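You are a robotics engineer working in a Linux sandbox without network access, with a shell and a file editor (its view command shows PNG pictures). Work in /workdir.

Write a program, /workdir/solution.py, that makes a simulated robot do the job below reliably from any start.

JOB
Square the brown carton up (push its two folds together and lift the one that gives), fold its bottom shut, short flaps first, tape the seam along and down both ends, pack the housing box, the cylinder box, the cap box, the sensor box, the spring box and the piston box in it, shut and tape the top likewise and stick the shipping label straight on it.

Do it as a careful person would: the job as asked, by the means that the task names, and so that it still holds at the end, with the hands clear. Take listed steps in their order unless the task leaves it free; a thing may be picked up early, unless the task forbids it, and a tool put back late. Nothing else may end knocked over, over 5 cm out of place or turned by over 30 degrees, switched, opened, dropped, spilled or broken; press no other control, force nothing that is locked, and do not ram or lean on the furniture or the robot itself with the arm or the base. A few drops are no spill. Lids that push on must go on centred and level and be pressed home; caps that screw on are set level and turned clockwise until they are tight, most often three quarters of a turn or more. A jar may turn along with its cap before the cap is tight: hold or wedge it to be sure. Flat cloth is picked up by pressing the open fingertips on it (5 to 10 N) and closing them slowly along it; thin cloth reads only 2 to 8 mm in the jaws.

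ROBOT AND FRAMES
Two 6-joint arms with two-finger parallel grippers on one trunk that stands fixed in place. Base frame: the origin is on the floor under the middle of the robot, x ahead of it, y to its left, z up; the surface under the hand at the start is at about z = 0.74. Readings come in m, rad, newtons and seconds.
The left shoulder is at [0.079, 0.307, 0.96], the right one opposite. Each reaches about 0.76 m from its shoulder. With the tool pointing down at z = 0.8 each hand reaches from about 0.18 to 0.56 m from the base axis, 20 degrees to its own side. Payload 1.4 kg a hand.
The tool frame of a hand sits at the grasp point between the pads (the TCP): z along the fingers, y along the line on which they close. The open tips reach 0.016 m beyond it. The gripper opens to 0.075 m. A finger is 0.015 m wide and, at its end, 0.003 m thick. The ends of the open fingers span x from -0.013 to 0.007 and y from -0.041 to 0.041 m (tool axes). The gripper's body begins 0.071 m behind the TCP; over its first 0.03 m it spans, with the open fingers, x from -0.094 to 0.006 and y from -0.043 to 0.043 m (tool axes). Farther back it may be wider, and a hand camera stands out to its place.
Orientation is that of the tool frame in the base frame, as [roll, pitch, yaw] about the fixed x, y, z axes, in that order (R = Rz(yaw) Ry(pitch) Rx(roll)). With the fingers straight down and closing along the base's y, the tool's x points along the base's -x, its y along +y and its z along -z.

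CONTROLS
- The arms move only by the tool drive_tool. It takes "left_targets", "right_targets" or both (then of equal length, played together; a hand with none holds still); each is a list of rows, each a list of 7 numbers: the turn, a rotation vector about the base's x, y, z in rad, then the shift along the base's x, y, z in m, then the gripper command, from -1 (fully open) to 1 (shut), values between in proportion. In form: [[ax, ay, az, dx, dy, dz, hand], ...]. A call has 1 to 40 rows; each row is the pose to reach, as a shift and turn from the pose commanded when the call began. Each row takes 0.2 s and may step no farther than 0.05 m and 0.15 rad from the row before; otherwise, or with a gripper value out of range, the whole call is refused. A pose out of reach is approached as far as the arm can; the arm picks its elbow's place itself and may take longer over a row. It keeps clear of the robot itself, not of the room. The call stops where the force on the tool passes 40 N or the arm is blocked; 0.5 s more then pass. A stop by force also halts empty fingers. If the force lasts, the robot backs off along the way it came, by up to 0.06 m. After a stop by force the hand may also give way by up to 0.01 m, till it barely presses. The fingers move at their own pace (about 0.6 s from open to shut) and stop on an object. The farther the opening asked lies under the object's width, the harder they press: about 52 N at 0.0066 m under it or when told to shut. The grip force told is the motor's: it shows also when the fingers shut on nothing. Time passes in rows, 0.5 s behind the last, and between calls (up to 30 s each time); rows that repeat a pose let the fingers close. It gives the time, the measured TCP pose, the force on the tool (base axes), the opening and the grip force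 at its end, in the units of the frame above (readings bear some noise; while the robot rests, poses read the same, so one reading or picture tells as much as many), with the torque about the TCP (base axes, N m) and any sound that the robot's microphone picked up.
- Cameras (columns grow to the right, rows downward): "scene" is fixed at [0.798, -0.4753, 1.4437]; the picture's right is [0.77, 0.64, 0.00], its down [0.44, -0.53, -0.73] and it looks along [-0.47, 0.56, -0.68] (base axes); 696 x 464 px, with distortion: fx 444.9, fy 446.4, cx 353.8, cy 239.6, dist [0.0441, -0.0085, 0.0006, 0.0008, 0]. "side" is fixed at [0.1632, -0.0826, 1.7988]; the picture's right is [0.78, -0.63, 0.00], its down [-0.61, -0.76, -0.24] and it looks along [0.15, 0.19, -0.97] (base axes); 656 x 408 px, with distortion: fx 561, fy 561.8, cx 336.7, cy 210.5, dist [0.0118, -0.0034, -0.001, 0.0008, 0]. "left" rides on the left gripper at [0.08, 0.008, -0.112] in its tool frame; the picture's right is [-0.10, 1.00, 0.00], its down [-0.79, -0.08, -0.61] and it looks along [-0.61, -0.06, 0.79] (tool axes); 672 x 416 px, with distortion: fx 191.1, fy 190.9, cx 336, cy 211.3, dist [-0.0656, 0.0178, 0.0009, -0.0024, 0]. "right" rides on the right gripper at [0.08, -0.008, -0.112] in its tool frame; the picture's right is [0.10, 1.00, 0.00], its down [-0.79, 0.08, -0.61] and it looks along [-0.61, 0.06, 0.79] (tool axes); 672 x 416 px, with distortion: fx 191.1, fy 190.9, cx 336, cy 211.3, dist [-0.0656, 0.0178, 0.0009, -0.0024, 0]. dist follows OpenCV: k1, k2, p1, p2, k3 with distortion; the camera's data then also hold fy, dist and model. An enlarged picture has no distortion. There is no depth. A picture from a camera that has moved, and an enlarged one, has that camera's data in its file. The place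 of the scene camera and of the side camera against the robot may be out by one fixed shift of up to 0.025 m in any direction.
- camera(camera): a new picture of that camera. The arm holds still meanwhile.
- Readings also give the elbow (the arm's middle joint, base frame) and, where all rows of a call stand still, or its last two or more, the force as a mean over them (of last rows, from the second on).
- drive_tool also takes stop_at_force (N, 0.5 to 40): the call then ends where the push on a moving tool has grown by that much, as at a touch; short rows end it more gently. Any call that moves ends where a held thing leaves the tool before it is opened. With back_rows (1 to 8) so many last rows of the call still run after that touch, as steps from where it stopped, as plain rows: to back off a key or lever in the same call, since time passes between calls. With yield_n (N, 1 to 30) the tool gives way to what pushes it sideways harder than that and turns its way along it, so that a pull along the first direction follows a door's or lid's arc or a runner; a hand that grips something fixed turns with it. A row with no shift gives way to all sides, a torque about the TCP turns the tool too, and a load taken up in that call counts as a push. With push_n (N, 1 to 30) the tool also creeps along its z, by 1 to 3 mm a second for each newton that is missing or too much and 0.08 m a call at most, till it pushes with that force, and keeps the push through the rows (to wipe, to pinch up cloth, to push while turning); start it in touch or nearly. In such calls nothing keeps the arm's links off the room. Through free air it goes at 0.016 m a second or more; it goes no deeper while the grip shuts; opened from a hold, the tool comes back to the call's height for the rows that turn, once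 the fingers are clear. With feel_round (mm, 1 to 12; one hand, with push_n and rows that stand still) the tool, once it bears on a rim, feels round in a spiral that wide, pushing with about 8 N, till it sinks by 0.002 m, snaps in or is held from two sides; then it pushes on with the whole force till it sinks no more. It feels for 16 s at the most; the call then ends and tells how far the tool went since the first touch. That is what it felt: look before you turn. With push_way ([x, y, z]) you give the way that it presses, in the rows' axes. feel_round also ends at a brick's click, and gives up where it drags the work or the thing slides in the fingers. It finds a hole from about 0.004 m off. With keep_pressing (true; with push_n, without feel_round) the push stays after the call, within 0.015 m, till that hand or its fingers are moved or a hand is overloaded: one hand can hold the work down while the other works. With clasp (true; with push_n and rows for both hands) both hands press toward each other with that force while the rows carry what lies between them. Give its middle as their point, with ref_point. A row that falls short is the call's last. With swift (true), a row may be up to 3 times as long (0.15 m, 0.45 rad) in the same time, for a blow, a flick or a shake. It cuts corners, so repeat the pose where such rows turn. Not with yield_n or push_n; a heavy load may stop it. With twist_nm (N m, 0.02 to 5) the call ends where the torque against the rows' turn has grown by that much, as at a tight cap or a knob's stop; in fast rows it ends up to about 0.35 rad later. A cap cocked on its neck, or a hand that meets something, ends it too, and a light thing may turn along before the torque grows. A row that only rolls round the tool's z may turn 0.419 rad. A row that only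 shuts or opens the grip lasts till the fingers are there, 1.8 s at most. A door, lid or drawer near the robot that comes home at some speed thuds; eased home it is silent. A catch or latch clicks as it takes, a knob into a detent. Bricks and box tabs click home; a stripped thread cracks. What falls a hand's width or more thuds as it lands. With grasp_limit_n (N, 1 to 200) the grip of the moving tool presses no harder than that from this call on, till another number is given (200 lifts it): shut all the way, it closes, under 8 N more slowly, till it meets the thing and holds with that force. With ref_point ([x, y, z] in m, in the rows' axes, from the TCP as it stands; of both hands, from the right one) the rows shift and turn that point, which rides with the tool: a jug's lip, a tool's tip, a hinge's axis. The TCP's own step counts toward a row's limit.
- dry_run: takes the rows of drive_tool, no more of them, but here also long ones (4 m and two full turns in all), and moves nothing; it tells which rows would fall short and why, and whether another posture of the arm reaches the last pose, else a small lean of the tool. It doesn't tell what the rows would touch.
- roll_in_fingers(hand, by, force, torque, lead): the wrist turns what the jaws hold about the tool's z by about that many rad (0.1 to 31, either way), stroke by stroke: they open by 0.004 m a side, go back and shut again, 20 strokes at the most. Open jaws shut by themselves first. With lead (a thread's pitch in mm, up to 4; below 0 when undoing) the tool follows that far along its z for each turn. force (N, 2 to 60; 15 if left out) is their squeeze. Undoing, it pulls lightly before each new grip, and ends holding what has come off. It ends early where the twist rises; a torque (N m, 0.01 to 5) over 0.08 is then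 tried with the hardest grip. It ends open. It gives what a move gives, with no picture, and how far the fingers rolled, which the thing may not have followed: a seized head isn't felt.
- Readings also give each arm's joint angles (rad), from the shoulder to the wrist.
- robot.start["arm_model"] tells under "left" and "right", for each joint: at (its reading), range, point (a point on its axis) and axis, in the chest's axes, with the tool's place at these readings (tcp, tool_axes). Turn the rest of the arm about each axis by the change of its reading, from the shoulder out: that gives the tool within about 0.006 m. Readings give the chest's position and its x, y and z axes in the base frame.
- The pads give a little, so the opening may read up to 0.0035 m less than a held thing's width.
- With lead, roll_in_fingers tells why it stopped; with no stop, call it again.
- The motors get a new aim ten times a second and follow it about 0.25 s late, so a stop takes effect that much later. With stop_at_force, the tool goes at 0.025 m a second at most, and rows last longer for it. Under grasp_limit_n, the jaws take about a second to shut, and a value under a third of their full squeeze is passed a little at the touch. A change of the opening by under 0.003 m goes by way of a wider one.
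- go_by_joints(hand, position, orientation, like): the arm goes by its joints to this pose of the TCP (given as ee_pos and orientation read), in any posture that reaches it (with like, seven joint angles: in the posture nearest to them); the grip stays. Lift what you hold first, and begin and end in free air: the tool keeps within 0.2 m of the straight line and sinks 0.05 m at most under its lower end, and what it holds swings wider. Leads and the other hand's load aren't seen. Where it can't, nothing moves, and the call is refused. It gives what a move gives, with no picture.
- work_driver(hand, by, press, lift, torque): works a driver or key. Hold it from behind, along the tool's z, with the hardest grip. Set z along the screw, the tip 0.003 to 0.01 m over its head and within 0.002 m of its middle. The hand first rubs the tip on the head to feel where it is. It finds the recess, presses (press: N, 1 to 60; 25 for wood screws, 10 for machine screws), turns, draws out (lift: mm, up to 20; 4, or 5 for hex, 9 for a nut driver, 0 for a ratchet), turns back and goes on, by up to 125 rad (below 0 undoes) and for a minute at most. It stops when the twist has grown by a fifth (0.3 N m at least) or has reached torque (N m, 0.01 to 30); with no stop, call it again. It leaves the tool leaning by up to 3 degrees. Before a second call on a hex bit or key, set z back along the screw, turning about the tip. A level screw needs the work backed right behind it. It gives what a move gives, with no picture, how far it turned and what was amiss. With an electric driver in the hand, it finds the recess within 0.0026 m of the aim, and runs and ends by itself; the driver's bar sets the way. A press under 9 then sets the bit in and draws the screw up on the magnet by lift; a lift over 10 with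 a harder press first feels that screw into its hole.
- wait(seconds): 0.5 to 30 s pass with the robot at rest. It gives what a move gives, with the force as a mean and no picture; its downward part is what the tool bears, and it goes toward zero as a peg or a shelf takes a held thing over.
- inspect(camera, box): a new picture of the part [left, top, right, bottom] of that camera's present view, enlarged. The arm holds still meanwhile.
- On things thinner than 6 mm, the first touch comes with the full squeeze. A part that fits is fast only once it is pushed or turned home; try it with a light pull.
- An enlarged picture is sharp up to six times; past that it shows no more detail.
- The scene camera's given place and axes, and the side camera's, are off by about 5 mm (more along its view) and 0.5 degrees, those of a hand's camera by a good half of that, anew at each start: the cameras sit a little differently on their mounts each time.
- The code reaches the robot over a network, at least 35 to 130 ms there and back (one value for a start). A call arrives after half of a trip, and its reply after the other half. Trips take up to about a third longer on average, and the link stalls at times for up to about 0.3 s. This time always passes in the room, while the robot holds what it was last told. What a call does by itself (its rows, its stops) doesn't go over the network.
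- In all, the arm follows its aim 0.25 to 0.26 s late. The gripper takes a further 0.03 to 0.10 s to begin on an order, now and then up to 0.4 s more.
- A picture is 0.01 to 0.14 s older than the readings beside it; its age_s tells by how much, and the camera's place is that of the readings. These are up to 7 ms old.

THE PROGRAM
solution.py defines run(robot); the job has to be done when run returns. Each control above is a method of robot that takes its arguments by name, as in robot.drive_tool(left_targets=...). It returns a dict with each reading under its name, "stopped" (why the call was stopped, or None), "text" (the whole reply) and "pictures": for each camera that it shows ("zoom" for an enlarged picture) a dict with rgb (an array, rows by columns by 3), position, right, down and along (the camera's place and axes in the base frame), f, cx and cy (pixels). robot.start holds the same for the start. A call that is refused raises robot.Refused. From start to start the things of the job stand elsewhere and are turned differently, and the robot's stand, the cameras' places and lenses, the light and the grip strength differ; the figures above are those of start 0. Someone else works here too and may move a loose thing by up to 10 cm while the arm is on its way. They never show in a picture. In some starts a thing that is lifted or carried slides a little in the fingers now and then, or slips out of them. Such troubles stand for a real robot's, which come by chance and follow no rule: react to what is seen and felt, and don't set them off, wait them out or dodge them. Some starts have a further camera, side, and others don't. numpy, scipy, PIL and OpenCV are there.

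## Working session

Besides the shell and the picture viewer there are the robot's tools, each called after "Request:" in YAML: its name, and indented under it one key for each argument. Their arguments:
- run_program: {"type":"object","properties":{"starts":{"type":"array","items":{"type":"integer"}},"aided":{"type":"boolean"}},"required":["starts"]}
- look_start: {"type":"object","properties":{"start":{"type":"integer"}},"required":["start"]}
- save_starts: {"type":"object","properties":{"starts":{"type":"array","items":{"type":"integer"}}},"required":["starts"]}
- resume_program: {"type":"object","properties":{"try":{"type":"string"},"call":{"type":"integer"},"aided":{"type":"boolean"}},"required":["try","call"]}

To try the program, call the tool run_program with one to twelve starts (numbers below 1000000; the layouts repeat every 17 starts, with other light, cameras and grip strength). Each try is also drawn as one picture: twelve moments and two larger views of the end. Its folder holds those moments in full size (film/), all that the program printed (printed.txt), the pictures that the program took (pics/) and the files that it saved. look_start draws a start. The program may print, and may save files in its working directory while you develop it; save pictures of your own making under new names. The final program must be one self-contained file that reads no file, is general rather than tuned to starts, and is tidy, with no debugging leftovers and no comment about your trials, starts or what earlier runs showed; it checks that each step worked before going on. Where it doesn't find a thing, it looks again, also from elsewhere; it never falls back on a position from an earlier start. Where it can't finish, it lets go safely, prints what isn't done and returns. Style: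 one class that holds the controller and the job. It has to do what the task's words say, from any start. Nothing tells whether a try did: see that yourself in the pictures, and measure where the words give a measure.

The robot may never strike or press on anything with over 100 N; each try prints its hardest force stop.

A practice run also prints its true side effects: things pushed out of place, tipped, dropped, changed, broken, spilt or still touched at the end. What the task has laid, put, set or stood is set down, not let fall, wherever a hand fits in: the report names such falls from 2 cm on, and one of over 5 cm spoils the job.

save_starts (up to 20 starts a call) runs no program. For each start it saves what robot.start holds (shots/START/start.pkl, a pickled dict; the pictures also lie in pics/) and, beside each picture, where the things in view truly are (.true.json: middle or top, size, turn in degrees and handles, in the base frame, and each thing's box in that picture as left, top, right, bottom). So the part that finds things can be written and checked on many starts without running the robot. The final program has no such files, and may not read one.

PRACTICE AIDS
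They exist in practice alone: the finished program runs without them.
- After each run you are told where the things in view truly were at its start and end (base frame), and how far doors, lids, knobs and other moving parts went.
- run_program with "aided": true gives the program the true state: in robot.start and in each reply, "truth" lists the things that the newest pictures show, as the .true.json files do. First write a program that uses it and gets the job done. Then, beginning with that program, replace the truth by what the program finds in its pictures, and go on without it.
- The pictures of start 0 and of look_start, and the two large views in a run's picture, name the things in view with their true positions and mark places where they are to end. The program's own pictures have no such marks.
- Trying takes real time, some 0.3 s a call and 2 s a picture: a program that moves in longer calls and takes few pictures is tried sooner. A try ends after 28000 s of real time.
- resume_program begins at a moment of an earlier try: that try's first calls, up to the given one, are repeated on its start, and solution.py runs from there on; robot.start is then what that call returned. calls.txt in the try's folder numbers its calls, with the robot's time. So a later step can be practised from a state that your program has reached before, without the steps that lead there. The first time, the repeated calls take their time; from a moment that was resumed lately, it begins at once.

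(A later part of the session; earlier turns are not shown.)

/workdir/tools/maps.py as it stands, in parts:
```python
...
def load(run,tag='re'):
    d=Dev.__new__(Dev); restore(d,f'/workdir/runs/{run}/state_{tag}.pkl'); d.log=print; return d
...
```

```bash
cd /workdir && cat src/f_core.py src/g_survey.py
```

```text
class Packer:
    """Controls the robot and does the job."""

    def __init__(self, robot):
        self.robot = robot
        self.readings = robot.start
        self.cameras = {name: picture for name, picture in robot.start["pictures"].items() if name != "zoom"}
        self.errors = {name: np.zeros(18 if name in HANDS else 6) for name in self.cameras}
        self.casts = {}
        self.places = {}
        self.carton = self.gun_home = None
        self.outcomes = ()
        self.done = set()
        self.room = self.table = np.full(FLOOR.shape[:2], 1, np.float32)
        self.sent = {hand: self.read_pose(hand) for hand in HANDS}
        self.aims = {hand: Aim(*self.sent[hand], WIDE) for hand in HANDS}
        self.unsure = set()
        self.drag = {hand: np.zeros(6) for hand in HANDS}

    # ------------------------------------------------------------ readings

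    def call(self, control, **arguments):
        reply = getattr(self.robot, control)(**arguments)
        if "left_ee_pos" in reply:
            self.readings = reply
        return reply

    def read_pose(self, hand):
        return (vec(*self.readings[hand + "_ee_pos"]),
                Rotation.from_euler("xyz", self.readings[hand + "_orientation"]).as_matrix())

    def opening(self, hand):
        return self.readings[hand + "_opening"]

    def true_pose(self, hand, read=None, errors=None):
        """Where the tool truly is when its pose reads so."""
        errors = self.errors[hand] if errors is None else errors
        arm = chain(hand, joints_for(hand, *(read or self.read_pose(hand)))[0] + errors[:6])
        tilt, pivot = from_rotvec(errors[15:18]), vec(0.4, 0, TABLE)
        return pivot + errors[12:15] + tilt @ (arm.tcp - pivot), tilt @ arm.rot

    def joints(self, hand, aim):
        """The joint angles, as they would read, that put the tool truly at the aim, and their room."""
        errors = self.errors[hand]
        tilt, pivot = from_rotvec(-errors[15:18]), vec(0.4, 0, TABLE)
        joints, room = joints_for(hand, pivot + tilt @ (aim.pos - errors[12:15] - pivot), tilt @ aim.rot)
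        joints -= errors[:6]
        return joints, min(joint_room(joints), room + 0.1)

    def aim_at(self, hand, joints):
        return Aim(*self.true_pose(hand, chain(hand, vec(*joints))[:2]), self.aims[hand].opening,
                   load=self.aims[hand].load)

    # ------------------------------------------------------------ moving

    def command(self, hand, aim, drag):
        joints = loaded(hand, aim, self.joints(hand, aim)[0]) + drag
        return chain(hand, np.clip(joints, JOINT_RANGE[:, 0] + 0.02, JOINT_RANGE[:, 1] - 0.02))[:2]

    def move(self, *steps):
        """Takes the hands through the steps, in as few calls as may be."""
        paths = {hand: [self.aims[hand]] for step in steps for hand in aims_of(step)}
        for index, step in enumerate(steps):
            ends = {hand: (path[-1], getattr(step, hand) or path[-1]) for hand, path in paths.items()}
            count = max(self.rows_between(hand, *ends[hand], step.pace) for hand in paths)
            for hand, (start, end) in ends.items():
                paths[hand] += [blend(start, end, row / count) for row in range(1, count + 1)] + [end] * step.hold
            if step.grips or step.exact or index == len(steps) - 1:
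                for first in range(1, len(paths[hand]), 40):
                    self.drive({hand: path[first:first + 40] for hand, path in paths.items()})
                if step.exact:
                    self.settle(step)
                paths = {hand: [self.aims[hand]] for hand in paths}
            for hand in aims_of(step) if step.grips else ():
                if not max(step.grips - 0.006, 0.0004) < self.opening(hand) < step.grips + 0.005:
                    raise RuntimeError(f"the {hand} hand does not hold what it should")

    def settle(self, step):
        """Nudges the hands till they are at their aims, but for the way in which they press."""
        for _ in range(3):
            nudged = {}
            for hand, aim in aims_of(step).items():
                pos, rot = self.true_pose(hand)
                miss = aim.pos - pos + (aim.rot - rot) @ aim.at
                miss -= unit(aim.force) * (miss @ unit(aim.force))
                if np.linalg.norm(miss) > 0.002:
                    nudge = np.clip(0.8 * miss, -0.012, 0.012)
                    nudged[hand] = [aim._replace(pos=self.aims[hand].pos + share * nudge) for share in (0.4, 0.8, 1)]
            if not nudged:
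                return
            self.drive(nudged)

    def rows_between(self, hand, start, end, pace):
        (pos0, rot0), (pos1, rot1) = (self.command(hand, aim, 0) for aim in (start, end))
        return int(max(np.linalg.norm(pos1 - pos0) / pace, np.linalg.norm(to_rotvec(rot1 @ rot0.T)) / 0.12)) + 1

    def rows_for(self, hand, path):
        """The rows that take a hand along a path, leading each joint by what its friction holds it back."""
        (sent_pos, sent_rot), before, rows = self.sent[hand], self.joints(hand, self.aims[hand])[0], [np.zeros(7)]
        for aim in path:
            joints, last = self.joints(hand, aim)[0], from_rotvec(rows[-1][:3])
            self.drag[hand], before = np.clip(self.drag[hand] + 2 * (joints - before), -JOINT_DRAG, JOINT_DRAG), joints
            pos, rot = self.command(hand, aim, self.drag[hand])
            turned = from_rotvec(at_most(to_rotvec(rot @ sent_rot.T @ last.T), 0.145)) @ last
            moved = rows[-1][3:6] + at_most(pos - sent_pos - rows[-1][3:6], 0.049)
            rows.append(np.r_[to_rotvec(turned), moved, 1 - 2 * aim.opening / WIDE])
        return np.array(rows)

    def drive(self, paths):
        """Sends the hands along paths of equal length, going on past rows that fall only a little short."""
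        rows = {hand: self.rows_for(hand, path) for hand, path in paths.items()}
        reply = self.call("drive_tool", **{hand + "_targets": rows[hand][1:].tolist() for hand in paths})
        if reply["stopped"]:
            for hand in HANDS:
                self.sent[hand] = self.read_pose(hand)
                self.aims[hand] = Aim(*self.true_pose(hand), self.aims[hand].opening, load=self.aims[hand].load)
            self.unsure = set(HANDS)
            raise RuntimeError(reply["stopped"])
        shorts = {hand: (int(row), float(metres), float(radians)) for hand, row, metres, radians in re.findall(
            r"(left|right) hand out of reach.*?row (\d+).*?short by (\S+) m and (\S+) rad", reply["text"])}
        done = min([row for row, _, _ in shorts.values()] + [len(path) for path in paths.values()])
        for hand, path in paths.items():
            (before, row), (_, metres, radians) = rows[hand][done - 1:done + 1], shorts.get(hand, ZERO)
            self.sent[hand] = (self.sent[hand][0] + row[3:6] + at_most((before - row)[3:6], metres),
                               from_rotvec(row[:3] + at_most((before - row)[:3], radians)) @ self.sent[hand][1])
            self.aims[hand] = path[done - 1]
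        self.unsure |= set(shorts)
        for hand, (_, metres, radians) in shorts.items():
            if metres > 0.03 or radians > 0.14:
                raise RuntimeError(f"the {hand} hand cannot reach where it should")
        if any(path[done:] for path in paths.values()):
            self.drive({hand: path[done:] for hand, path in paths.items()})

    def body(self, hand, aim):
        joints, room = self.joints(hand, aim)
        told = loaded(hand, aim, joints)
        balls, arm = hand_balls(round(aim.opening, 3)), chain(hand, told)
        links = link_balls(arm)
        return Body(np.vstack([placed(np.vstack([balls, aim.load.balls]), aim.pos, aim.rot), links[-2:]]),
                    placed(balls, arm.tcp, arm.rot), links[:-2],
                    min(room - 0.1, joint_room(told), 2 * (JOINT_GIVE - np.abs(told - joints).max()),
                        6 * (TOOL_GIVE - np.linalg.norm(arm.tcp - aim.pos))))

    def clearance(self, own, other, solids):
        """The room to spare between one arm's body and the other's, the stand, walls and solids."""
        real = np.vstack([own.hand, own.links])
        least = min(gap(np.vstack([own.hand, own.told, own.links[-3:] + (0, 0, 0, 0.014)]), STAND) - 0.015,
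                    gap(real, solids), (on_floor(self.room, real) - real[:, 3]).min())
        if other is not None:
            least = min(least, apart(real, np.vstack([other.hand, other.links])) - 0.01,
                        apart(own.links, np.vstack(other[1:3])) - 0.05, apart(own.told, other.links) - 0.05)
        return least

    def obstacles(self, without=()):
        """The parts of all things that stand on the table."""
        parts = [TABLE_TOP] + (self.carton.parts() if self.carton and "carton" not in without else [])
        for name, place in self.places.items():
            if name not in without and name != "carton":
                parts += THINGS[name].model(*place)
        return parts

    def travel(self, hand, goal):
        """Takes a hand through free air to an aim, round whatever is in the way."""
        solids, other = planes(self.obstacles()), self.body(OTHER[hand], self.aims[OTHER[hand]])
        first, last = (np.clip(self.joints(hand, aim)[0], *JOINT_RANGE.T) for aim in (self.aims[hand], goal))

        def on_the_way(joints):
            return self.aim_at(hand, joints)._replace(opening=goal.opening)

        def spare(joints):
            return self.clearance(self.body(hand, on_the_way(joints)), other, solids)

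        def between(stops):
            return np.vstack([np.linspace(a, b, int(np.abs((b - a) * JOINT_LEVER).sum() / 0.04) + 2)[1:]
                              for a, b in zip(stops, stops[1:])])

        ends = [(joints, min(spare(joints), 0.02) - 0.003) for joints in (first, last)]
        chance = np.random.default_rng(0)
        detours = [[np.clip(first + share * (last - first) + chance.normal(0, size, 6) / np.sqrt(JOINT_LEVER),
                            JOINT_RANGE[:, 0] + 0.05, JOINT_RANGE[:, 1] - 0.05) for share in shares]
                   for size in np.linspace(0.05, 0.4, 250) for shares in ((0.5,), (0.1, 0.9))]
        best = (-np.inf, None)
        for stops in [[]] + detours:
            path, worst = between([first, *stops, last]), 0
            for joints in chance.permutation(path):
                wanted = min(0.02, *(end + 0.1 * np.abs((joints - at) * JOINT_LEVER).sum() for at, end in ends))
                worst = min(worst, spare(joints) - wanted)
                if worst < best[0]:
                    break
            else:
                best = (worst, path)
            if best[0] >= 0:
                break
        if best[0] < -0.022:
            raise RuntimeError(f"there is no free way for the {hand} hand")
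        self.move(*(Step(**{hand: aim}, pace=0.04) for aim in [*map(on_the_way, best[1][:-1]), goal]))

    def park(self, *hands):
        for hand in hands:
            if np.abs(self.joints(hand, self.aims[hand])[0] - PARKED).max() > 0.02:
                self.travel(hand, self.aim_at(hand, PARKED))
            if hand in self.unsure:
                self.unsure.remove(hand)
                self.call("go_by_joints", hand=hand, position=self.sent[hand][0].tolist(),
                          orientation=Rotation.from_matrix(self.sent[hand][1]).as_euler("xyz").tolist(),
                          like=list(self.readings[hand + "_joint angles"]))

    # ------------------------------------------------------------ planning

    def busy(self, hand):
        """Whether a hand presses on something or carries it."""
        return bool(self.aims[hand].force.any() or self.aims[hand].load.name)

    def margins(self, steps, solids):
        """For each aim of the steps, the room to spare in the joints and round the arm, in metres."""
        margins, bodies = [], {hand: self.body(hand, self.aims[hand]) for hand in HANDS if self.busy(hand)}
        for step in steps:
            bodies.update({hand: self.body(hand, aim) for hand, aim in aims_of(step).items()})
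            for hand in aims_of(step):
                margins += [0.1 * bodies[hand].room, self.clearance(bodies[hand], bodies.get(OTHER[hand]), solids)]
        return margins

    def footing(self, rim, solids, site):
        """The room to spare round a carton's rim at a site, and between its foot and the table's edge."""
        balls = placed(rim, vec(*site[:2], 0), turn(Z, site[2]))
        return [gap(balls, solids), on_floor(self.room, balls).min() - 0.02,
                on_floor(self.table, 0.75 * balls[:, :2] + 0.25 * site[:2]).min()]

    def plan(self, recipes, site, without=("carton",), roaming=None, reserved=()):
        """Chooses the recipes' arguments, and a site for a `roaming` carton, so that most room is left."""
        solids = planes(self.obstacles(without))
        footing = partial(self.footing, roaming and rim_balls(roaming), planes([*self.obstacles(without), *reserved]))
        sites = [(0.15, site[0], 0.65), (-0.4, site[1], 0.4), (-160, site[2], 30)] if roaming else []
        low, best, high = np.reshape(sum((list(recipe.choices) for recipe in recipes), sites), (-1, 3)).T
        liked = 1 + np.clip((best - low) / (high - low), 0.02, 0.98)

        @lru_cache(None)
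        def judge(index, place, choice):
            steps = recipes[index].steps(*choice)
            return steps, self.margins(at_site(place, steps), solids)

        def outcome(shares):
            values = iter(low + (shares - 1) * (high - low))
            place = vec(*islice(values, 3)) if roaming else site
            judged = [judge(index, tuple(place), tuple(islice(values, len(recipe.choices))))
                      for index, recipe in enumerate(recipes)]
            margins = sum((margins for _, margins in judged), [])
            if roaming:
                margins += footing(place) * 4 + [footing(on_way)[0] + EASE
                                                 for on_way in np.linspace(roaming.site, place, 6)[1:-1]]
            lack = np.maximum(1 - np.array(margins) / EASE, 0)
            return Plan(min(margins), place, [steps for steps, _ in judged],
                        np.r_[lack * (1 + np.minimum(lack, 3)), 0.7 * (shares - liked)])

        def cost(shares):
            return np.linalg.norm(outcome(shares).costs)

        if len(liked) == 0 or cost(liked) == 0:
            return outcome(liked)
        chance, starts = np.random.default_rng(0), [liked]
        for _ in range(6000 if roaming else 12):
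            shares = np.clip(liked + chance.normal(0.1, 0.15, len(liked)), 1.02, 1.98)
            shares[:len(sites)] = chance.uniform(1, 2, len(sites))
            if len(starts) < 120 and (not roaming or min(footing(low + (shares - 1) * (high - low))) > 0):
                starts.append(shares)
        ends = []
        for shares in sorted(starts, key=cost)[:5 if roaming else 2]:
            ends.append(optimize.least_squares(lambda x: outcome(x).costs, shares, bounds=(1, 2), diff_step=0.002,
                                               x_scale=0.03, ftol=0.003, max_nfev=25).x)
            if cost(ends[-1]) < 1:
                break
        return outcome(min(ends, key=cost))

    # ------------------------------------------------------------ looking

    def camera_pose(self, view, errors):
        pos, rot = view["given"]
        if view["camera"] not in HANDS:
            return pos + errors[:3], from_rotvec(errors[3:]) @ rot
        (read_pos, read_rot), (true_pos, true_rot) = view["read"], self.true_pose(view["camera"], view["read"], errors)
        return (true_pos + true_rot @ (read_rot.T @ (pos - read_pos) + errors[6:9]),
                true_rot @ from_rotvec(errors[9:12]) @ read_rot.T @ rot)

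    def optics(self, camera, picture):
        view = {"camera": camera, "read": camera in HANDS and self.read_pose(camera), "maps": {},
                "given": (vec(*picture["position"]), frame(vec(*picture["along"]), x=vec(*picture["right"]))),
                "focal": vec(picture["f"], picture.get("fy", picture["f"])), "middle": vec(picture["cx"], picture["cy"]),
                "dist": vec(*picture.get("dist", np.zeros(5)))}
        view["pose"] = self.camera_pose(view, self.errors[camera])
        return view

    def develop(self, camera, picture):
        """A picture with its optics, its colours freed of the cast, and a mask of the robot's arms."""
        view = self.optics(camera, picture)
        view["rgb"] = cv2.GaussianBlur(np.asarray(picture["rgb"], np.float32), (0, 0), 0.7)
        logs = np.log(view["rgb"] + 4)
        tone = np.dstack([logs[..., 0] - logs[..., 1], logs[..., 2] - logs[..., 1], logs.mean(2)])
        if camera not in self.casts:
            self.casts[camera] = colour_cast(view, tone)
        view["tone"] = tone - self.casts[camera]
        height, width = tone.shape[:2]
        grid = np.stack(np.meshgrid(np.arange(2, width, 4), np.arange(2, height, 4)), -1)
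        ways, hidden = rays(view, grid), False
        for hand in HANDS:
            balls = np.vstack(self.body(hand, Aim(*self.true_pose(hand), self.opening(hand)))[::2])
            offsets, radii = balls[:, :3] - view["pose"][0], balls[:, 3] + (0.003 if hand == camera else 0.01)
            tangents = (offsets ** 2).sum(1) - radii ** 2
            hidden |= (ways @ offsets[tangents > 0.003].T > np.sqrt(tangents[tangents > 0.003])).any(1)
        if view["pose"][0][0] < 0.2:
            hidden |= first_hits(view["pose"][0], ways, [BEAM])[1] == 0
        view["free"] = cv2.resize(1 - hidden.reshape(grid.shape[:2]).astype(np.float32), (width, height))
        return view

    def look(self, camera):
        return self.develop(camera, self.call("camera", camera=camera)["pictures"][camera])

    def watch(self, point, radius):
        """Enlarged views of a place from the fixed cameras."""
        views = []
        for camera in sorted(set(self.cameras) - set(HANDS)):
            optics = self.optics(camera, self.cameras[camera])
            half = radius * optics["focal"] / np.linalg.norm(point - optics["pose"][0])
            size = np.shape(self.cameras[camera]["rgb"])[1::-1]
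            box = np.clip(project(optics, point) + [-half, half], 0, size).astype(int)
            if (box[1] - box[0] > 0.8 * half).all():
                views.append(self.develop(camera, self.call("inspect", camera=camera, box=box.ravel().tolist())["pictures"]["zoom"]))
        return views

    def find(self, name, views, region, least=0.45):
        """Seeks a thing within a region of FLOOR and gives its place, or None."""
        thing, others = THINGS[name], self.obstacles([name, "board"])
        best, merit = None, 0
        for middle in patches(mosaic(views, thing.colour, thing.height) * region, thing.width, region, thing.patches):
            near = best_views(views, vec(*middle, TABLE + thing.height), 0.02 + 0.7 * thing.width, 5)
            for view in near[:3]:
                rough = search([view], thing.model, middle, 0.015 + thing.width / 3, thing.yaws, others[1:],
                               0.004 + thing.width / 30)
                for _, *guess in rough[rough[:, 0] > max(merit, 0.15)][:2]:
                    place, _, share = fit([view], lambda x: thing.model(*x), guess, PLACE_DOUBT,
                                          (0.012, 0.007, 0.004), others[1:])
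                    if share > least and gap(np.array([[*place[:2], TABLE + 0.02, 0.015]]), planes(others)) > 0:
                        support = share * np.mean([search([each], thing.model, place[:2], 0.008, place[2:], others[1:],
                                                          0.004)[0, 0] for each in near])
                        best, merit = (place, support) if support > merit else (best, merit)
        return best
    # ------------------------------------------------------------ survey

    def survey(self):
        """Finds the things, and from many views of them the errors of the arms and cameras."""
        for camera, picture in self.cameras.items():
            self.develop(camera, picture)
        self.carton, self.places = None, {}
        views = self.look_round(OVER_MIDDLE + OVER_SIDE)
        for hand in HANDS:
            self.find_mount(hand, [view for view in views if view["camera"] == hand])
        for middle in patches(mosaic(views, "card", 0.01), 0.24, self.haunt("carton"), 1):
            found = (self.find("carton", [view], np.linalg.norm(FLOOR - middle, axis=2) < 0.3, 0.72)
                     for view in best_views(views, vec(*middle, TABLE), 0.22, 8))
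            self.places.update(islice((("carton", place) for place in found if place is not None), 1))
        if not self.places:
            raise RuntimeError("the flat carton was not found")
        self.calibrate(views)
        for swing in (None, -0.7, -1.2, 0.3):
            if swing and len(self.places) < len(THINGS):
                self.map_table(views)
                views += self.look_round([(swing, 0.1, 1.6, 1.3, 1.57, 0)])
            for name in THINGS:
                if name not in self.places and (place := self.find(name, views, self.haunt(name))) is not None:
                    self.places[name] = place
        if len(self.places) < len(THINGS):
            raise RuntimeError("not found: " + ", ".join(name for name in THINGS if name not in self.places))
        self.calibrate(views)
        self.map_table(views)
        self.done.add("survey")

    def look_round(self, postures):
        """Views from the fixed cameras, and from the idle hands in those of the postures that have room."""
        views, idle = [], [hand for hand in HANDS if not self.busy(hand)]
        self.park(*idle[:-1])
        for hand in reversed(idle):
            for posture in postures:
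                aim, other = self.aim_at(hand, posture), self.body(OTHER[hand], self.aims[OTHER[hand]])
                if self.clearance(self.body(hand, aim), other, planes(self.obstacles())) > -0.01:
                    self.travel(hand, aim._replace(opening=WIDE))
                    views.append(self.look(hand))
            self.park(hand)
        return views + [self.look(camera) for camera in self.cameras if camera not in HANDS]

    def find_mount(self, hand, views):
        """Sets the place of a hand's camera by the open fingertips, which stay dark in all its views."""
        view, errors = views[0], self.errors[hand]
        dark = np.max([each["tone"][..., 2] for each in views], 0) < -0.45
        pos, rot = self.true_pose(hand, view["read"])
        tips = pos + np.array([FINGERTIP, FINGERTIP * (1, -1, 1)]) @ rot.T
        seen = []
        for column, row in project(view, tips).astype(int):
            rows, columns = np.nonzero(dark[row - 22:row + 22, column - 22:column + 22])
            if len(rows) == 0:
                return
            seen.append((column - 22 + columns[rows < rows.min() + 3].mean(), row - 22 + rows.min()))

        def residuals(shift):
            pose = self.camera_pose(view, np.r_[errors[:6], shift, errors[9:]])
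            return np.r_[(project(view, tips, pose) - seen).ravel() / 0.5, shift / 0.004]

        errors[6:9] = least_squares(residuals, np.zeros(3), np.full(3, 1e-4))

    def calibrate(self, views):
        """Takes in one view after another, refining the cameras' errors and the things' places together."""
        doubts = {**{name: ARM_DOUBT if name in HANDS else CAMERA_DOUBT for name in self.errors},
                  **{name: PLACE_DOUBT for name in self.places}, "view": VIEW_DOUBT}
        ends = np.cumsum([len(doubt) for doubt in doubts.values()])
        slots = {name: slice(end - len(doubts[name]), end) for name, end in zip(doubts, ends)}
        state = np.concatenate([*self.errors.values(), *self.places.values(), np.zeros(6)])
        prior = np.diag(np.concatenate(list(doubts.values())) ** 2)
        covariance = prior.copy()
        reaches = (0.015, 0.008, 0.004) if len(self.places) > 1 else (0.05, 0.04, 0.025, 0.012, 0.006)

        def model(x):
            return [part for name in self.places for part in THINGS[name].model(*x[slots[name]])]

        def pose_of(x):
            pos, rot = self.camera_pose(view, x[slots[view["camera"]]])
            return pos + x[-6:-3], from_rotvec(x[-3:]) @ rot

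        for view in views:
            state[-6:], covariance[-6:], covariance[:, -6:] = 0, prior[-6:], prior[:, -6:]
            if view["camera"] not in HANDS:
                place, view["pose"] = state[slots["carton"]], pose_of(state)
                seen = search([view], flat_parts, place[:2], 0.07, place[2:])[0]
                state[slots[view["camera"]]][:2] += place[:2] - seen[1:3]
            x, narrowed, view["share"] = fit([view], model, state, covariance, reaches, pose_of=pose_of)
            if view["share"] > 0.5:
                state, covariance = x, (narrowed + narrowed.T) / 2
        self.places = {name: state[slots[name]] for name in self.places}
        self.carton = flat_carton(*self.places["carton"])
        self.errors = {name: state[slots[name]] for name in self.errors}
        for view in views:
            view["pose"] = self.camera_pose(view, self.errors[view["camera"]])

    def haunt(self, name, anywhere=False):
        """The region of FLOOR in which to seek a thing; boxes are on the board, unless they may be `anywhere`."""
        region = np.minimum(*(np.linalg.norm(FLOOR - SHOULDER[hand][:2], axis=2) for hand in HANDS)) < 0.7
        if "board" in self.places and not anywhere:
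            region &= footprint(board_parts(*self.places["board"])) == (name in BOXES)
        return region & ~footprint(self.obstacles([name, "board"])[1:])

    def map_table(self, views):
        """Maps how far each spot is from the rim of the table, and from walls and tall things."""
        bare = cv2.medianBlur((mosaic(views, "table", 0) > 0.5).astype(np.uint8), 5)
        top = cv2.morphologyEx(bare | footprint(self.obstacles()[1:], 0.01), cv2.MORPH_CLOSE, np.ones((13, 13), np.uint8))
        top = cv2.morphologyEx(top, cv2.MORPH_OPEN, np.ones((5, 5), np.uint8))
        ray = FLOOR / (np.linalg.norm(FLOOR, axis=2, keepdims=True) + 1e-9)
        nearer = sum(on_floor(top, FLOOR * share) for share in np.linspace(0, 1, 40)) > 0
        farther = sum(on_floor(top, FLOOR + ray * step) for step in np.linspace(0, 0.8, 40)) > 0
        room = top | farther & ~nearer | (FLOOR[..., 0] < 0.3) & (np.abs(FLOOR[..., 1]) < 0.47)
        room = cv2.dilate(cv2.morphologyEx(room, cv2.MORPH_CLOSE, np.ones((5, 5), np.uint8)), np.ones((3, 3), np.uint8))
        self.table, self.room = depth_within(top), depth_within(room)
```

```bash
cd /workdir && cat src/b_arm.py && cat dev.py && cat /tmp/whole.py && cat tools/ed.py
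```

```text
# ---------------------------------------------------------------- the arms

SIDE = {"left": -1, "right": 1}
OTHER = {"left": "right", "right": "left"}
SHOULDER = {"left": vec(0.06, 0.3, 0.96), "right": vec(0.06, -0.3, 0.96)}
JOINT_RANGE = np.array([[-2.583, 3.019], [-1.536, 2.059], [0.035, 3.054],
                        [-1.536, 1.536], [0.035, 3.107], [-2.059, 2.059]])
JOINT_STIFFNESS = vec(80, 80, 80, 10, 10, 10)
JOINT_GIVE, TOOL_GIVE = 0.3, 0.115
JOINT_DRAG = vec(2.3, 6.3, 5.3, 3.5, 3.9, 4.0) / 1000
JOINT_LEVER = vec(0.4, 0.4, 0.35, 0.3, 0.3, 0.3)
UPPER_ARM, FOREARM, ELBOW_OFFSET, WRIST = 0.264, 0.245, 0.06, 0.074
WRIST_TO_TCP = vec(0.0441, 0, 0.1663)
TIP = vec(0, 0, 0.016)
CORNER = vec(0.007, 0, 0.016)
EYE = vec(0.08, 0, -0.112)
WIDE = 0.075
FINGERTIP = vec(0.004, 0.0388, 0.016)

Chain = namedtuple("Chain", "tcp rot points axes")


def chain(hand, joints):
    """Forward kinematics: the tool's pose, and a point on each joint's axis with that axis."""
    side = SIDE[hand]
    out = vec(np.cos(joints[0]), side * np.sin(joints[0]), 0)
    across = vec(-out[1], out[0], 0)
    upper, fore, wrist = (np.sin(a) * out + np.cos(a) * Z for a in np.cumsum(joints[1:4]))
    shoulder = SHOULDER[hand] + 0.02 * out
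    elbow = shoulder + UPPER_ARM * upper
    pitch = elbow + ELBOW_OFFSET * cross(fore, across) + FOREARM * fore
    yaw = pitch + WRIST * wrist
    under = cross(across, wrist)
    z = np.sin(joints[4]) * wrist + side * np.cos(joints[4]) * across
    x = np.cos(joints[5]) * under + side * np.sin(joints[5]) * cross(z, under)
    rot = np.column_stack([x, cross(z, x), z])
    return Chain(yaw + rot @ WRIST_TO_TCP, rot,
                 np.array([SHOULDER[hand], shoulder, elbow, pitch, yaw, yaw]),
                 np.array([side * Z, across, across, across, side * under, side * z]))


def joint_room(joints):
    return min((joints - JOINT_RANGE[:, 0]).min(), (JOINT_RANGE[:, 1] - joints).min())


def joints_for(hand, pos, rot):
    """Inverse kinematics: the joint angles, and their room to the nearest limit in radians."""
    side = SIDE[hand]
    wrist = pos - rot @ WRIST_TO_TCP - SHOULDER[hand]
    swing = np.arctan2(wrist[1], wrist[0])
    out = vec(np.cos(swing), np.sin(swing), 0)
    z = rot[:, 2]
    lateral = np.arcsin(np.clip(z[1] * out[0] - z[0] * out[1], -1, 1))
    pitch = np.arctan2(-z[2], z @ out)
    pitch += 2 * np.pi * (pitch < -1.5)
    ahead = np.hypot(wrist[0], wrist[1]) - 0.02 - WRIST * np.cos(pitch)
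    up = wrist[2] + WRIST * np.sin(pitch)
    fore, span = np.hypot(FOREARM, ELBOW_OFFSET), np.hypot(ahead, up)
    bend = np.arccos(np.clip((span ** 2 - UPPER_ARM ** 2 - fore ** 2) / (2 * UPPER_ARM * fore), -1, 1))
    lift = np.arctan2(ahead, up) - np.arctan2(fore * np.sin(bend), UPPER_ARM + fore * np.cos(bend))
    elbow = bend + np.arctan2(ELBOW_OFFSET, FOREARM)
    under = -np.sin(pitch) * out - np.cos(pitch) * Z
    roll = np.arctan2(cross(under, rot[:, 0]) @ z, under @ rot[:, 0])
    joints = vec(side * swing, lift, elbow, pitch - lift - elbow + np.pi / 2,
                 np.pi / 2 - side * lateral, side * roll)
    return joints, min(joint_room(joints), 8 * (UPPER_ARM + fore - span))


@lru_cache(None)
def hand_balls(opening):
    """The hand as balls (x, y, z, radius) in the tool frame; the last four are its camera."""
    balls = []
    for side in (1, -1):
        for x, z, r in ((0.003, 0.012, 0.004), (-0.005, 0.012, 0.004), (0.002, 0.001, 0.006),
                        (-0.013, 0.002, 0.006), (0, -0.013, 0.008), (-0.024, -0.011, 0.008),
                        (-0.003, -0.031, 0.011), (-0.022, -0.03, 0.011), (-0.04, -0.028, 0.01),
                        (-0.005, -0.056, 0.014), (-0.03, -0.055, 0.014), (-0.055, -0.05, 0.014),
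                        (-0.079, -0.058, 0.014)):
            balls.append((x, side * (opening / 2 + r - 0.002), z, r))
        balls += [(x, side * 0.026, -0.084, 0.018) for x in (-0.01, -0.033, -0.056, -0.079)]
    balls += [(-0.01, 0, -0.084, 0.018), (-0.079, 0, -0.088, 0.018)]
    balls += [(-0.044, 0, z, 0.034) for z in (-0.11, -0.138, -0.166)]
    balls += [(0.005, 0, -0.122, 0.01), (0.03, 0, -0.122, 0.01), (0.055, 0, -0.122, 0.01), (0.086, 0, -0.12, 0.019)]
    return np.array(balls)


def placed(balls, pos, rot):
    return np.column_stack([balls[:, :3] @ rot.T + pos, balls[:, 3]])


def link_balls(arm):
    """Upper arm, forearm and wrist as balls in the base frame; the last two are a motor that juts out."""
    _, shoulder, elbow, pitch, yaw, _ = arm.points
    fore = from_rotvec(arm.axes[1] * np.arctan2(ELBOW_OFFSET, FOREARM)) @ unit(pitch - elbow)
    shares, motor = np.arange(9)[:, None] / 8, cross(unit(yaw - pitch), arm.axes[3])
    centres = np.vstack([shoulder + shares * (elbow - shoulder), pitch - (1 - shares) * FOREARM * fore,
                         (pitch + yaw) / 2, yaw, yaw + 0.035 * motor, yaw + 0.07 * motor])
    return np.column_stack([centres, np.full(len(centres), 0.035)])


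def apart(balls, others):
    return (cdist(balls[:, :3], others[:, :3]) - balls[:, 3:] - others[:, 3]).min()


"""dev wrapper: builds job from src/, logs calls, compares with truth, saves state for resume"""
import sys,os,glob,pickle,json,time,traceback,copy
os.environ.setdefault('OMP_NUM_THREADS','1'); os.environ.setdefault('OPENBLAS_NUM_THREADS','1')
SRC=''.join(open(_f).read() for _f in sorted(glob.glob('/workdir/src/*.py'))); open('job.py','w').write(SRC); exec(compile(SRC,os.path.abspath('job.py'),'exec'))
def f3(v,n=3): return ('['+' '.join(f'{x:.{n}f}' for x in v)+']').replace('-0 ','0 ').replace('-0]','0]')
Load.__new__.__defaults__=(None,)
def restore(s,res):
    s.unsure=set(); s.done={'survey'}; s.outcomes=(); s.gun_home=None; s.__dict__.update(pickle.load(open(res,'rb')))
    s.aims={h:a if a.load.centre is not None else a._replace(load=NO_LOAD) for h,a in s.aims.items()}
class Dev(Packer):
    def __init__(s,robot,res=None):
        s.fh=open('log.txt','w'); s.rec=open('rec.pkl','wb'); s.n=0; s.truth={}; s.seen={}; s.t0=time.time(); s.npic=0
        if res:
            restore(s,res); s.robot=robot
        else:
            super().__init__(robot); s.note('start',{},robot.start)
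    def log(s,*a): print(*a,file=s.fh,flush=True)
    def keep(s,tag):
        pickle.dump({k:v for k,v in s.__dict__.items() if k not in('robot','fh','rec','t0','npic','V','chunk','after','roller','stop','maxfail','nfail')},open(f'state_{tag}.pkl','wb'))
        s.log(f'=== {tag} call {s.n} t={s.readings["time_s"]:.0f} real={time.time()-s.t0:.0f} cpu={time.process_time():.0f}')
    def note(s,control,a,r):
        pickle.dump((s.n,control,a,{**r,'pictures':{k:{**p,'rgb':cv2.imencode('.png',p['rgb'])[1]} for k,p in (r.get('pictures') or {}).items() if control in('start','camera','inspect')}}),s.rec); s.rec.flush()
        o=[]
        if control not in('camera','inspect'): s.fresh=set()
        for t in r.get('truth') or []:
            k=t['name']; s.truth[k]=t; s.fresh.add(k)
            if 'now' in t:
                a=''.join(w[0] if w!='back' else 'k' for w in k.split()[2:]); b=t['now']
                if a not in('kw','rw') and abs(s.seen.get(a,0)-b)>1.5: o.append(f'{a}={b:.0f}'); s.seen[a]=b
            elif 'centre' in t and 'hose' not in k:
                a=k.split()[-1] if 'box' not in k else k.split()[0]; b=np.r_[np.array(t['centre'])*1e3,t['yaw'],t['tilt']]
                if k in s.seen and np.abs(s.seen[k]-b).max()>2.5: o.append(a+f3(b,0)); s.seen[k]=b
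                s.seen.setdefault(k,b)
        if any(x.startswith('carton') for x in o): o=[x for x in o if not x.startswith(tuple(BOXES))]
        return ' '.join(o)
    def call(s,control,**a):
        r=super().call(control,**a); s.n+=1; s.extra=s.note(control,a,r)
        ex=[l[:160] for l in r['text'].split('\n') if l and not l.startswith(('stops so far','left_','right_','chest','time_s','left joints allow','right joints allow','taken','hardest press','head pan'))]
        if ex and control=='drive_tool': s.extra+=' !! '+' | '.join(ex)
        if control!='drive_tool' and s.extra: s.log(f'#{s.n}',s.extra)
        return r
    chunk=40
    def drive(s,steps):
        n=len(next(iter(steps.values()))); k=40 if any(f.name=='travel' for f in traceback.extract_stack()) else s.chunk
        for i in range(0,n,k): s.drive1({h:P[i:i+k] for h,P in steps.items()})
    after=None
    def drive1(s,steps):
        try: super().drive(steps)
        finally:
            fr=[f for f in traceback.extract_stack() if f.filename.endswith('job.py') and f.name not in('move','travel','drive','settle')] or traceback.extract_stack()[-3:-2]
            o=f'#{s.n} {fr[-1].name[:7]}'
            for h,P in steps.items():
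                p,R=s.true_pose(h); a=P[-1]; F=np.array(s.readings[h+'_force']); e=(p+R@a.at-a.pos-a.rot@a.at)*1e3
                o+=f' {h[0].upper()}'+(f'e{f3(e,0)}' if abs(e).max()>3 else '')+(f'F{f3(F,0)}' if abs(F).max()>4 else '')
                if s.readings[h+'_grip_force']>3 and s.opening(h)>.0002: o+=f" op{s.opening(h)*1e3:.1f}"
            if s.after==s.roller: s.roller(' '.join(re.findall('heard: (.*)',s.extra)))
            elif not(fr[-1].name in('survey','park','approach') and not s.extra):
                s.log(o,s.extra)
                if s.after: s.after()
    def fit_carton(s,views,carton,widely):
        c,sh=super().fit_carton(views,carton,widely); o=f'   fit{len(views)}{"W"*widely} {sh:.2f} {f3(c.site*[1e3,1e3,1],0)} c{c.corner:.0f} {f3(c.upper,0)}'
        t=s.true_carton()
        if t: o+=' err'+f3(np.r_[(c.centre()-t[0]-s.gauge)*1e3,wrap(c.site[2]-t[1],180)],0)
        if sh>.45: s.log(o)
        s.npic+=1; cv2.imwrite(f'fit{s.n}_{s.npic}.jpg',np.hstack([crop(v,c.parts(),c.centre(),.24,360) for v in views])); return c,sh
    def true_carton(s):
        W={k:s.truth['brown carton'+k] for k in('',' back wall',' left wall',' right wall') if 'brown carton'+k in s.fresh}
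        for a,b in(('',' back wall'),(' left wall',' right wall')):
            if a in W and b in W: p,q=np.array(W[a]['centre']),np.array(W[b]['centre']); return (p+q)/2,(azimuth(q-p) if a else W[a]['yaw'])
    def plan(s,recipes,site,*a,**k):
        t=time.time(); p=super().plan(recipes,site,*a,**k)
        if (p.margin<.006 or k.get('roaming')) and 'spy' not in recipes[0].steps.__qualname__: s.log(f'   plan {" ".join(r.steps.__qualname__[:7] for r in recipes)} m{p.margin*1e3:.0f}',f3(p.site*[1e3,1e3,1],0) if k.get('roaming') else '',f'{time.time()-t:.0f}s')
        return p
    def stages(s,*names):
        for n in names:
            try: getattr(s,n.split('-')[0])(*n.split('-')[1:]) if isinstance(n,str) else n()
            except Exception as e:
                s.log('FAIL',n,repr(e) if isinstance(e,RuntimeError) else repr(e)+' '.join(f'{f.name}:{f.lineno}' for f in traceback.extract_tb(e.__traceback__))); s.keep('fail'); s.carton and s.watch(s.carton.centre(),.25); return False
            if n=='survey': s.compare()
            s.keep(n if isinstance(n,str) else n.__name__)
        return True
    gauge=np.zeros(3); nstage=0; stop=None
    def attempt(s,action):
        n='-'.join([action.func.__name__,*action.args]) if isinstance(action,partial) else action.__name__
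        if n==s.stop: raise SystemExit
        def act():
            try: action()
            except Exception as e:
                s.log('FAIL',n,repr(e)[:200],' '.join(f'{f.name}:{f.lineno}' for f in traceback.extract_tb(e.__traceback__)[1:5 if isinstance(e,RuntimeError) else 20])); s.nfail=getattr(s,'nfail',0)+1; s.keep(f'fail{s.n}')
                if s.nfail>s.maxfail: s.carton and s.watch(s.carton.centre(),.25); raise SystemExit
                raise
        ok=super().attempt(act)
        if ok and n=='survey': s.compare()
        if ok: s.keep(n+(str(s.n) if n=='recover' or os.path.exists(f'state_{n}.pkl') else ''))
        return ok
    maxfail=3
    def work(s):
        if type(s).__name__=='Dev': sys.stdout=open(os.devnull,'w')
        try: super().work(); s.log('END',[w for w,_ in s.undone()][:1])
        except SystemExit: s.log('STOPPED')
    def tape_profile(s,views):
        p=super().tape_profile(views); s.log('   tape',f3(p[[0,1,2,3,8,13,18,23,24,25,26]]*100,0),f'min{np.nanmin(p)*100:.0f}'); cv2.imwrite(f'tape{s.n}.png',unroll(s,views)); return p
    def gun_grasp(s): s.grasp=super().gun_grasp(); return s.grasp
    def roller(s,x=''):
        a=s.aims['right']; p,R=s.true_pose('right'); g=getattr(s,'grasp',GUN_GRASP); G=R@g[1].T; C=turn(Z,-s.carton.site[2]); top=s.carton.centre()+FACE*Z
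        o=f"#{s.n} {x} tilt{np.degrees(np.arctan2(-G[2,0],(C@G)[0,0])):.0f} ax{f3(np.degrees(C@G[:,2])[::2],0)} aim{f3(C@(a.pos+a.rot@a.at-top)*1e3,0)} is{f3(C@(p+R@a.at-top)*1e3,0)}"
        if 'red tape gun' in s.fresh: o+=' true-est'+f3(C@(s.truth['red tape gun']['centre']+s.gauge-p+G@g[0])*1e3,0)
        s.log(o)
    def compare(s):
        t=s.truth.get('brown carton back wall')
        if t: s.gauge=np.r_[(s.places['carton']+.075*heading(s.places['carton'][2])-t['centre'])[:2],0]
        o=''
        for n,p in s.places.items():
            t=s.truth.get({'carton':'brown carton','gun':'red tape gun','label':'shipping label','board':'order board'}.get(n,n+' box'))
            if t:
                c=np.array(t['centre'])+(.075*heading(t['yaw']) if n=='carton' else 0)
                o+=f' {n[:3]}'+f3(np.r_[(p[:2]-c[:2])*1e3,wrap(p[2]-t['yaw']-(90 if n=='label' else 0),360 if n in('gun','label') else 180)],0)
        s.log('err',o)
def paint(v,parts,dim=True):
    im=np.ascontiguousarray((v['rgb']*((.7+.3*v['free'][...,None]) if dim else 1))[...,::-1].astype(np.uint8))
    if parts:
        o=outline(v,parts)
        for p,i in zip(o.pixel,o.inner): cv2.circle(im,tuple(np.round(p).astype(int).tolist()),1,(255,0,255) if i else (0,0,255),-1)
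    return im
def records(run):
    f=open(run+'/rec.pkl','rb')
    while True:
        try: n,c,a,r=pickle.load(f)
        except EOFError: return
        for p in r['pictures'].values(): p['rgb']=cv2.imdecode(p['rgb'],1)
        yield n,c,a,r
class Replay:
    Refused=ValueError
    def __init__(s,run): s.it=records(run); s.start=next(s.it)[3]
    def __getattr__(s,k):
        def f(**a):
            n,c,_,r=next(s.it); assert c==k,(n,c,k); return r
        return f
def crop(v,parts,p,r,size=260):
    c=project(v,p)[0]; k=size/2/(r*v['focal'][0]/max(.05,(p-v['pose'][0])@v['pose'][1][:,2]))
    im=cv2.warpAffine(np.ascontiguousarray((v['rgb']*(.8+.2*v['free'][...,None]))[...,::-1]),np.array([[k,0,size/2-k*c[0]],[0,k,size/2-k*c[1]]]),(size,size),flags=cv2.INTER_CUBIC).clip(0,255).astype(np.uint8)
    if parts:
        o=outline(v,parts)
        for q,i in zip((o.pixel-c)*k+size/2,o.inner): cv2.circle(im,tuple(np.round(q).astype(int).tolist()),1,(255,255,0) if i else (255,0,255),-1)
    return im
def roll(d,x,z,tilt,along=0,up=0,y=-.003,**how):
    a=holding(GUN_LOAD,d.grasp,vec(x,y,d.carton.centre()[2]+FACE+z),turn(Y,tilt)@turn(X,90),ROLLER,vec(along,0,up))
    d.move(*at_site(d.carton.site,[Step(right=a,**{'pace':.006,**how})]))
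def shot(d,p,r,cams=('scene','side'),size=300):
    p=d.carton.centre()+turn(Z,d.carton.site[2])@vec(*p)
    vs=[v for v in d.watch(p,r) if v['camera'] in cams]+[d.look(h) for h in HANDS if h in cams]
    d.V=getattr(d,'V',[])+[np.vstack([(255*(crop(v,None,p,r,size)/255)**.75).astype(np.uint8) for v in vs])]; cv2.imwrite('/workdir/v/a.png',np.hstack(d.V))
def unroll(d,views,c=None):
    """the seam's band, unrolled: left wall, top, right wall; best view of each"""
    c=c or d.carton; o=[]; R=turn(Z,c.site[2]); top=c.centre()+FACE*Z
    vv=np.arange(.06,-.06,-.001)[:,None,None]*Y
    for n,P in((-X,-END*X+np.arange(-.09,0,.001)[:,None]*Z),(Z,np.arange(-END,END,.001)[:,None]*X),(X,END*X-np.arange(0,.09,.001)[:,None]*Z)):
        Q=top+(P+vv)@R.T; m=Q.mean((0,1))
        v=max(views,key=lambda v:sample(v['free'],project(v,Q)).mean()**3*min(v['focal'][0],900)*((v['pose'][0]-m)@R@n)/np.linalg.norm(v['pose'][0]-m)**2)
        im=sample(v['rgb'],project(v,Q)); im=(im*150/np.median(im[...,0])).clip(0,255); im[:4,::10]=255; o+=[im,0*im[:,:2]]
    return np.hstack(o)[...,::-1].astype(np.uint8)
def tips(d):
    def f(x=''):
        C=turn(Z,-d.carton.site[2]); o=f'#{d.n}'; O=vec(*d.carton.site[:2],TABLE)
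        for h in HANDS:
            a=d.aims[h]; p,R=d.true_pose(h); o+=f' {h[0].upper()}{f3(C@(p+R@a.at-O)*1e3,0)}z{(a.pos+a.rot@a.at-O)[2]*1e3:.0f} F{f3((C@d.readings[h+"_force"])[::2],0)}'
        t=d.truth['brown carton']; w=[d.truth['brown carton '+k+' wall']['now'] for k in('left','right') if 'brown carton '+k+' wall' in d.fresh]
        d.log(o,f"c{f3(C@(t['centre']+d.gauge-O)*1e3,0)} y{wrap(t['yaw']-d.carton.site[2]):.0f} t{t['tilt']:.0f} w{f3(w[:1],1)}")
    d.roller=d.after=f
def walls(d):
    def f(x=''):
        T=d.truth; o=f'#{d.n}'
        c={k:np.array(T['brown carton'+k]['centre'])+d.gauge for k in('',' back wall',' left wall',' right wall')}
        up=unit(c[' back wall']-c['']); u=unit(c[' right wall']-c[' left wall']); ax=unit(cross(up,u)); n=cross(ax,up)
        for h in HANDS:
            a=d.aims[h]; p,R=d.true_pose(h); q=p+R@a.at-c[f' {h} wall']
            o+=f' {h[0].upper()}{f3(np.array([q@n,q@ax,q@up])*1e3,0)} F{f3(turn(Z,-d.carton.site[2])@d.readings[h+"_force"],0)}'
        d.log(o,f"z{(c[''][2]+c[' back wall'][2])/2*1e3:.0f} t{np.degrees(np.arcsin(-ax[2])):.0f} c{np.degrees(np.arccos(up@u)):.0f}",sum('brown carton'+k in d.fresh for k in c))
    d.roller=d.after=f
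def _span(s):
    v=Packer.span(s); C=turn(Z,-s.carton.site[2]); O=vec(*s.carton.site[:2],TABLE)
    s.log(f'   span{v*1e3:.0f}',*[f3(C@(p+R@CORNER-O)*1e3,1) for p,R in map(s.true_pose,HANDS)]); return v
Dev.span=_span
def true_roller(T):
    """roller centre relative to the true top centre of the carton, and the gun's true tilt"""
    g=T['red tape gun']; c=np.array(g['centre']); h=np.array(g['handles'][0])-c
    f,b=(np.array(T['brown carton'+k]['centre']) for k in('',' back wall')); psi=wrap(T['brown carton']['yaw']+50,180)-50; C=turn(Z,-psi); h=C@h
    tilt=np.degrees(np.arctan2(h[2],-h[0]))+HANDLE_OFF
    return C@(c-(f+b)/2)-FACE*Z+turn(Y,tilt)@turn(X,90)@ROLLER,tilt
HANDLE_OFF=10.5
import sys; sys.path.insert(0,'/workdir')
from dev import *
def run(robot):
    d=Dev(robot); d.stop=STOP; d.maxfail=2; d.work()
def sub(f,a,b):
    f='/workdir/'+(f if f.endswith('.py') else [x for x in __import__('glob').glob('src/*.py',root_dir='/workdir') if f in x][0]); s=open(f).read(); assert s.count(a)==1,(f,a,s.count(a)); open(f,'w').write(s.replace(a,b))
def cut(f,a,b,new=''):
    """replace from a up to (not including) b; b=None: to the end"""
    f='/workdir/'+(f if f.endswith('.py') else [x for x in __import__('glob').glob('src/*.py',root_dir='/workdir') if f in x][0]); s=open(f).read(); assert s.count(a)==1,(f,a,s.count(a)); i=s.index(a); j=s.index(b,i+1) if b else len(s); open(f,'w').write(s[:i]+new+s[j:]); return s[i:j]
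```

```bash
cd /workdir && cat src/a_geom.py | sed -n 1,101p; cat > /tmp/f1.py <<'E'
import sys; sys.path.insert(0,'/workdir')
from dev import *
D=pickle.load(open('/tmp/fing.pkl','rb'))
print(len(D)); n,v,g,e,op=D[0]; print(n,v.keys(),g.shape,g.dtype,g.min(),g.max(),e,op, v['pose'])
ims=[np.median(d[2],0) for d in D[:12]]
im=np.vstack([np.hstack(ims[i:i+4]) for i in (0,4,8)])
cv2.imwrite('/workdir/v/a.png',cv2.resize(((im-im.min())/(im.max()-im.min())*255).astype(np.uint8),None,fx=1.5,fy=1.5,interpolation=cv2.INTER_CUBIC))
E
cd /tmp && python f1.py
```

```text
"""Erects a flat carton, tapes its bottom, packs six boxes, tapes the top and labels it.

Lengths are in metres, forces in newtons and angles in degrees, except for joint angles and
rotation vectors, which are in radians. A pose is a pair (position, rotation matrix).
"""
import re
from collections import Counter, namedtuple
from functools import lru_cache, partial
from itertools import islice
from typing import NamedTuple

import cv2
import numpy as np
from scipy import optimize
from scipy.spatial.distance import cdist
from scipy.spatial.transform import Rotation

X, Y, Z = np.eye(3)
ZERO = np.zeros(3)
HANDS = ("left", "right")
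TABLE = 0.74
TRIES = 5


# ---------------------------------------------------------------- geometry

def vec(*values):
    return np.array(values, float)


def unit(v):
    return np.asarray(v, float) / (np.linalg.norm(v) + 1e-12)


def at_most(v, length):
    return unit(v) * min(np.linalg.norm(v), length)


def sin(angle):
    return np.sin(np.radians(angle))


def cos(angle):
    return np.cos(np.radians(angle))


def heading(angle):
    """The level unit vector with this azimuth."""
    return vec(cos(angle), sin(angle), 0)


def azimuth(v):
    return np.degrees(np.arctan2(v[1], v[0]))


def wrap(angle, period=360):
    return (angle + period / 2) % period - period / 2


def cross(a, b):
    return vec(a[1] * b[2] - a[2] * b[1], a[2] * b[0] - a[0] * b[2], a[0] * b[1] - a[1] * b[0])


def from_rotvec(v):
    angle = np.linalg.norm(v)
    if angle < 1e-12:
        return np.eye(3)
    x, y, z = np.asarray(v) / angle
    skew = np.array([[0, -z, y], [z, 0, -x], [-y, x, 0]])
    return np.eye(3) + np.sin(angle) * skew + (1 - np.cos(angle)) * skew @ skew


def to_rotvec(rot):
    return Rotation.from_matrix(rot).as_rotvec()


def turn(axis, angle):
    return from_rotvec(unit(axis) * np.radians(angle))


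def frame(z, x=None, y=None):
    """The rotation with this z axis whose x (or y) axis is nearest to the one given."""
    z = unit(z)
    x = unit(x - z * (x @ z)) if x is not None else unit(cross(y, z))
    return np.column_stack([x, cross(z, x), z])


def least_squares(residuals, x, steps, rounds=3, tolerance=None):
    """Gauss-Newton. Residuals beyond `tolerance` (one value, or one each) count less and less."""
    x = np.array(x, float)
    for _ in range(rounds):
        now = residuals(x)
        slopes = np.column_stack([residuals(x + step) - now for step in np.diag(steps)])
        shift = np.zeros(len(x))
        for _ in range(1 if tolerance is None else 4):
            left = now + slopes @ shift
            weight = np.ones(len(now)) if tolerance is None else 1 / (1 + (left / tolerance) ** 2)
            shift = np.linalg.lstsq(slopes * np.sqrt(weight)[:, None], -now * np.sqrt(weight), rcond=None)[0]
        x += shift * steps
    return x

50
048_start0l dict_keys(['camera', 'read', 'maps', 'given', 'focal', 'middle', 'dist', 'pose']) (9, 160, 210) uint8 3 247 [-4.23680714e-03  1.41197326e-02 -1.99213087e-03  3.20473945e-02
  2.49543942e-02 -4.09566456e-02  1.44078841e-03  2.60281044e-04
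  1.92448338e-03  2.61031613e-04  1.12387781e-03 -1.10913795e-03
  9.57517531e-03 -1.03597538e-04  2.98298049e-03  1.94089040e-06
 -1.88321249e-02 -2.97722036e-03] 0.075 (array([ 0.08015035,  0.00815463, -0.1110618 ]), array([[-9.72935131e-02, -7.87638728e-01, -6.08407106e-01],
       [ 9.95255533e-01, -7.73842428e-02, -5.89754464e-02],
       [-6.29777618e-04, -6.11258467e-01,  7.91430787e-01]]))
```

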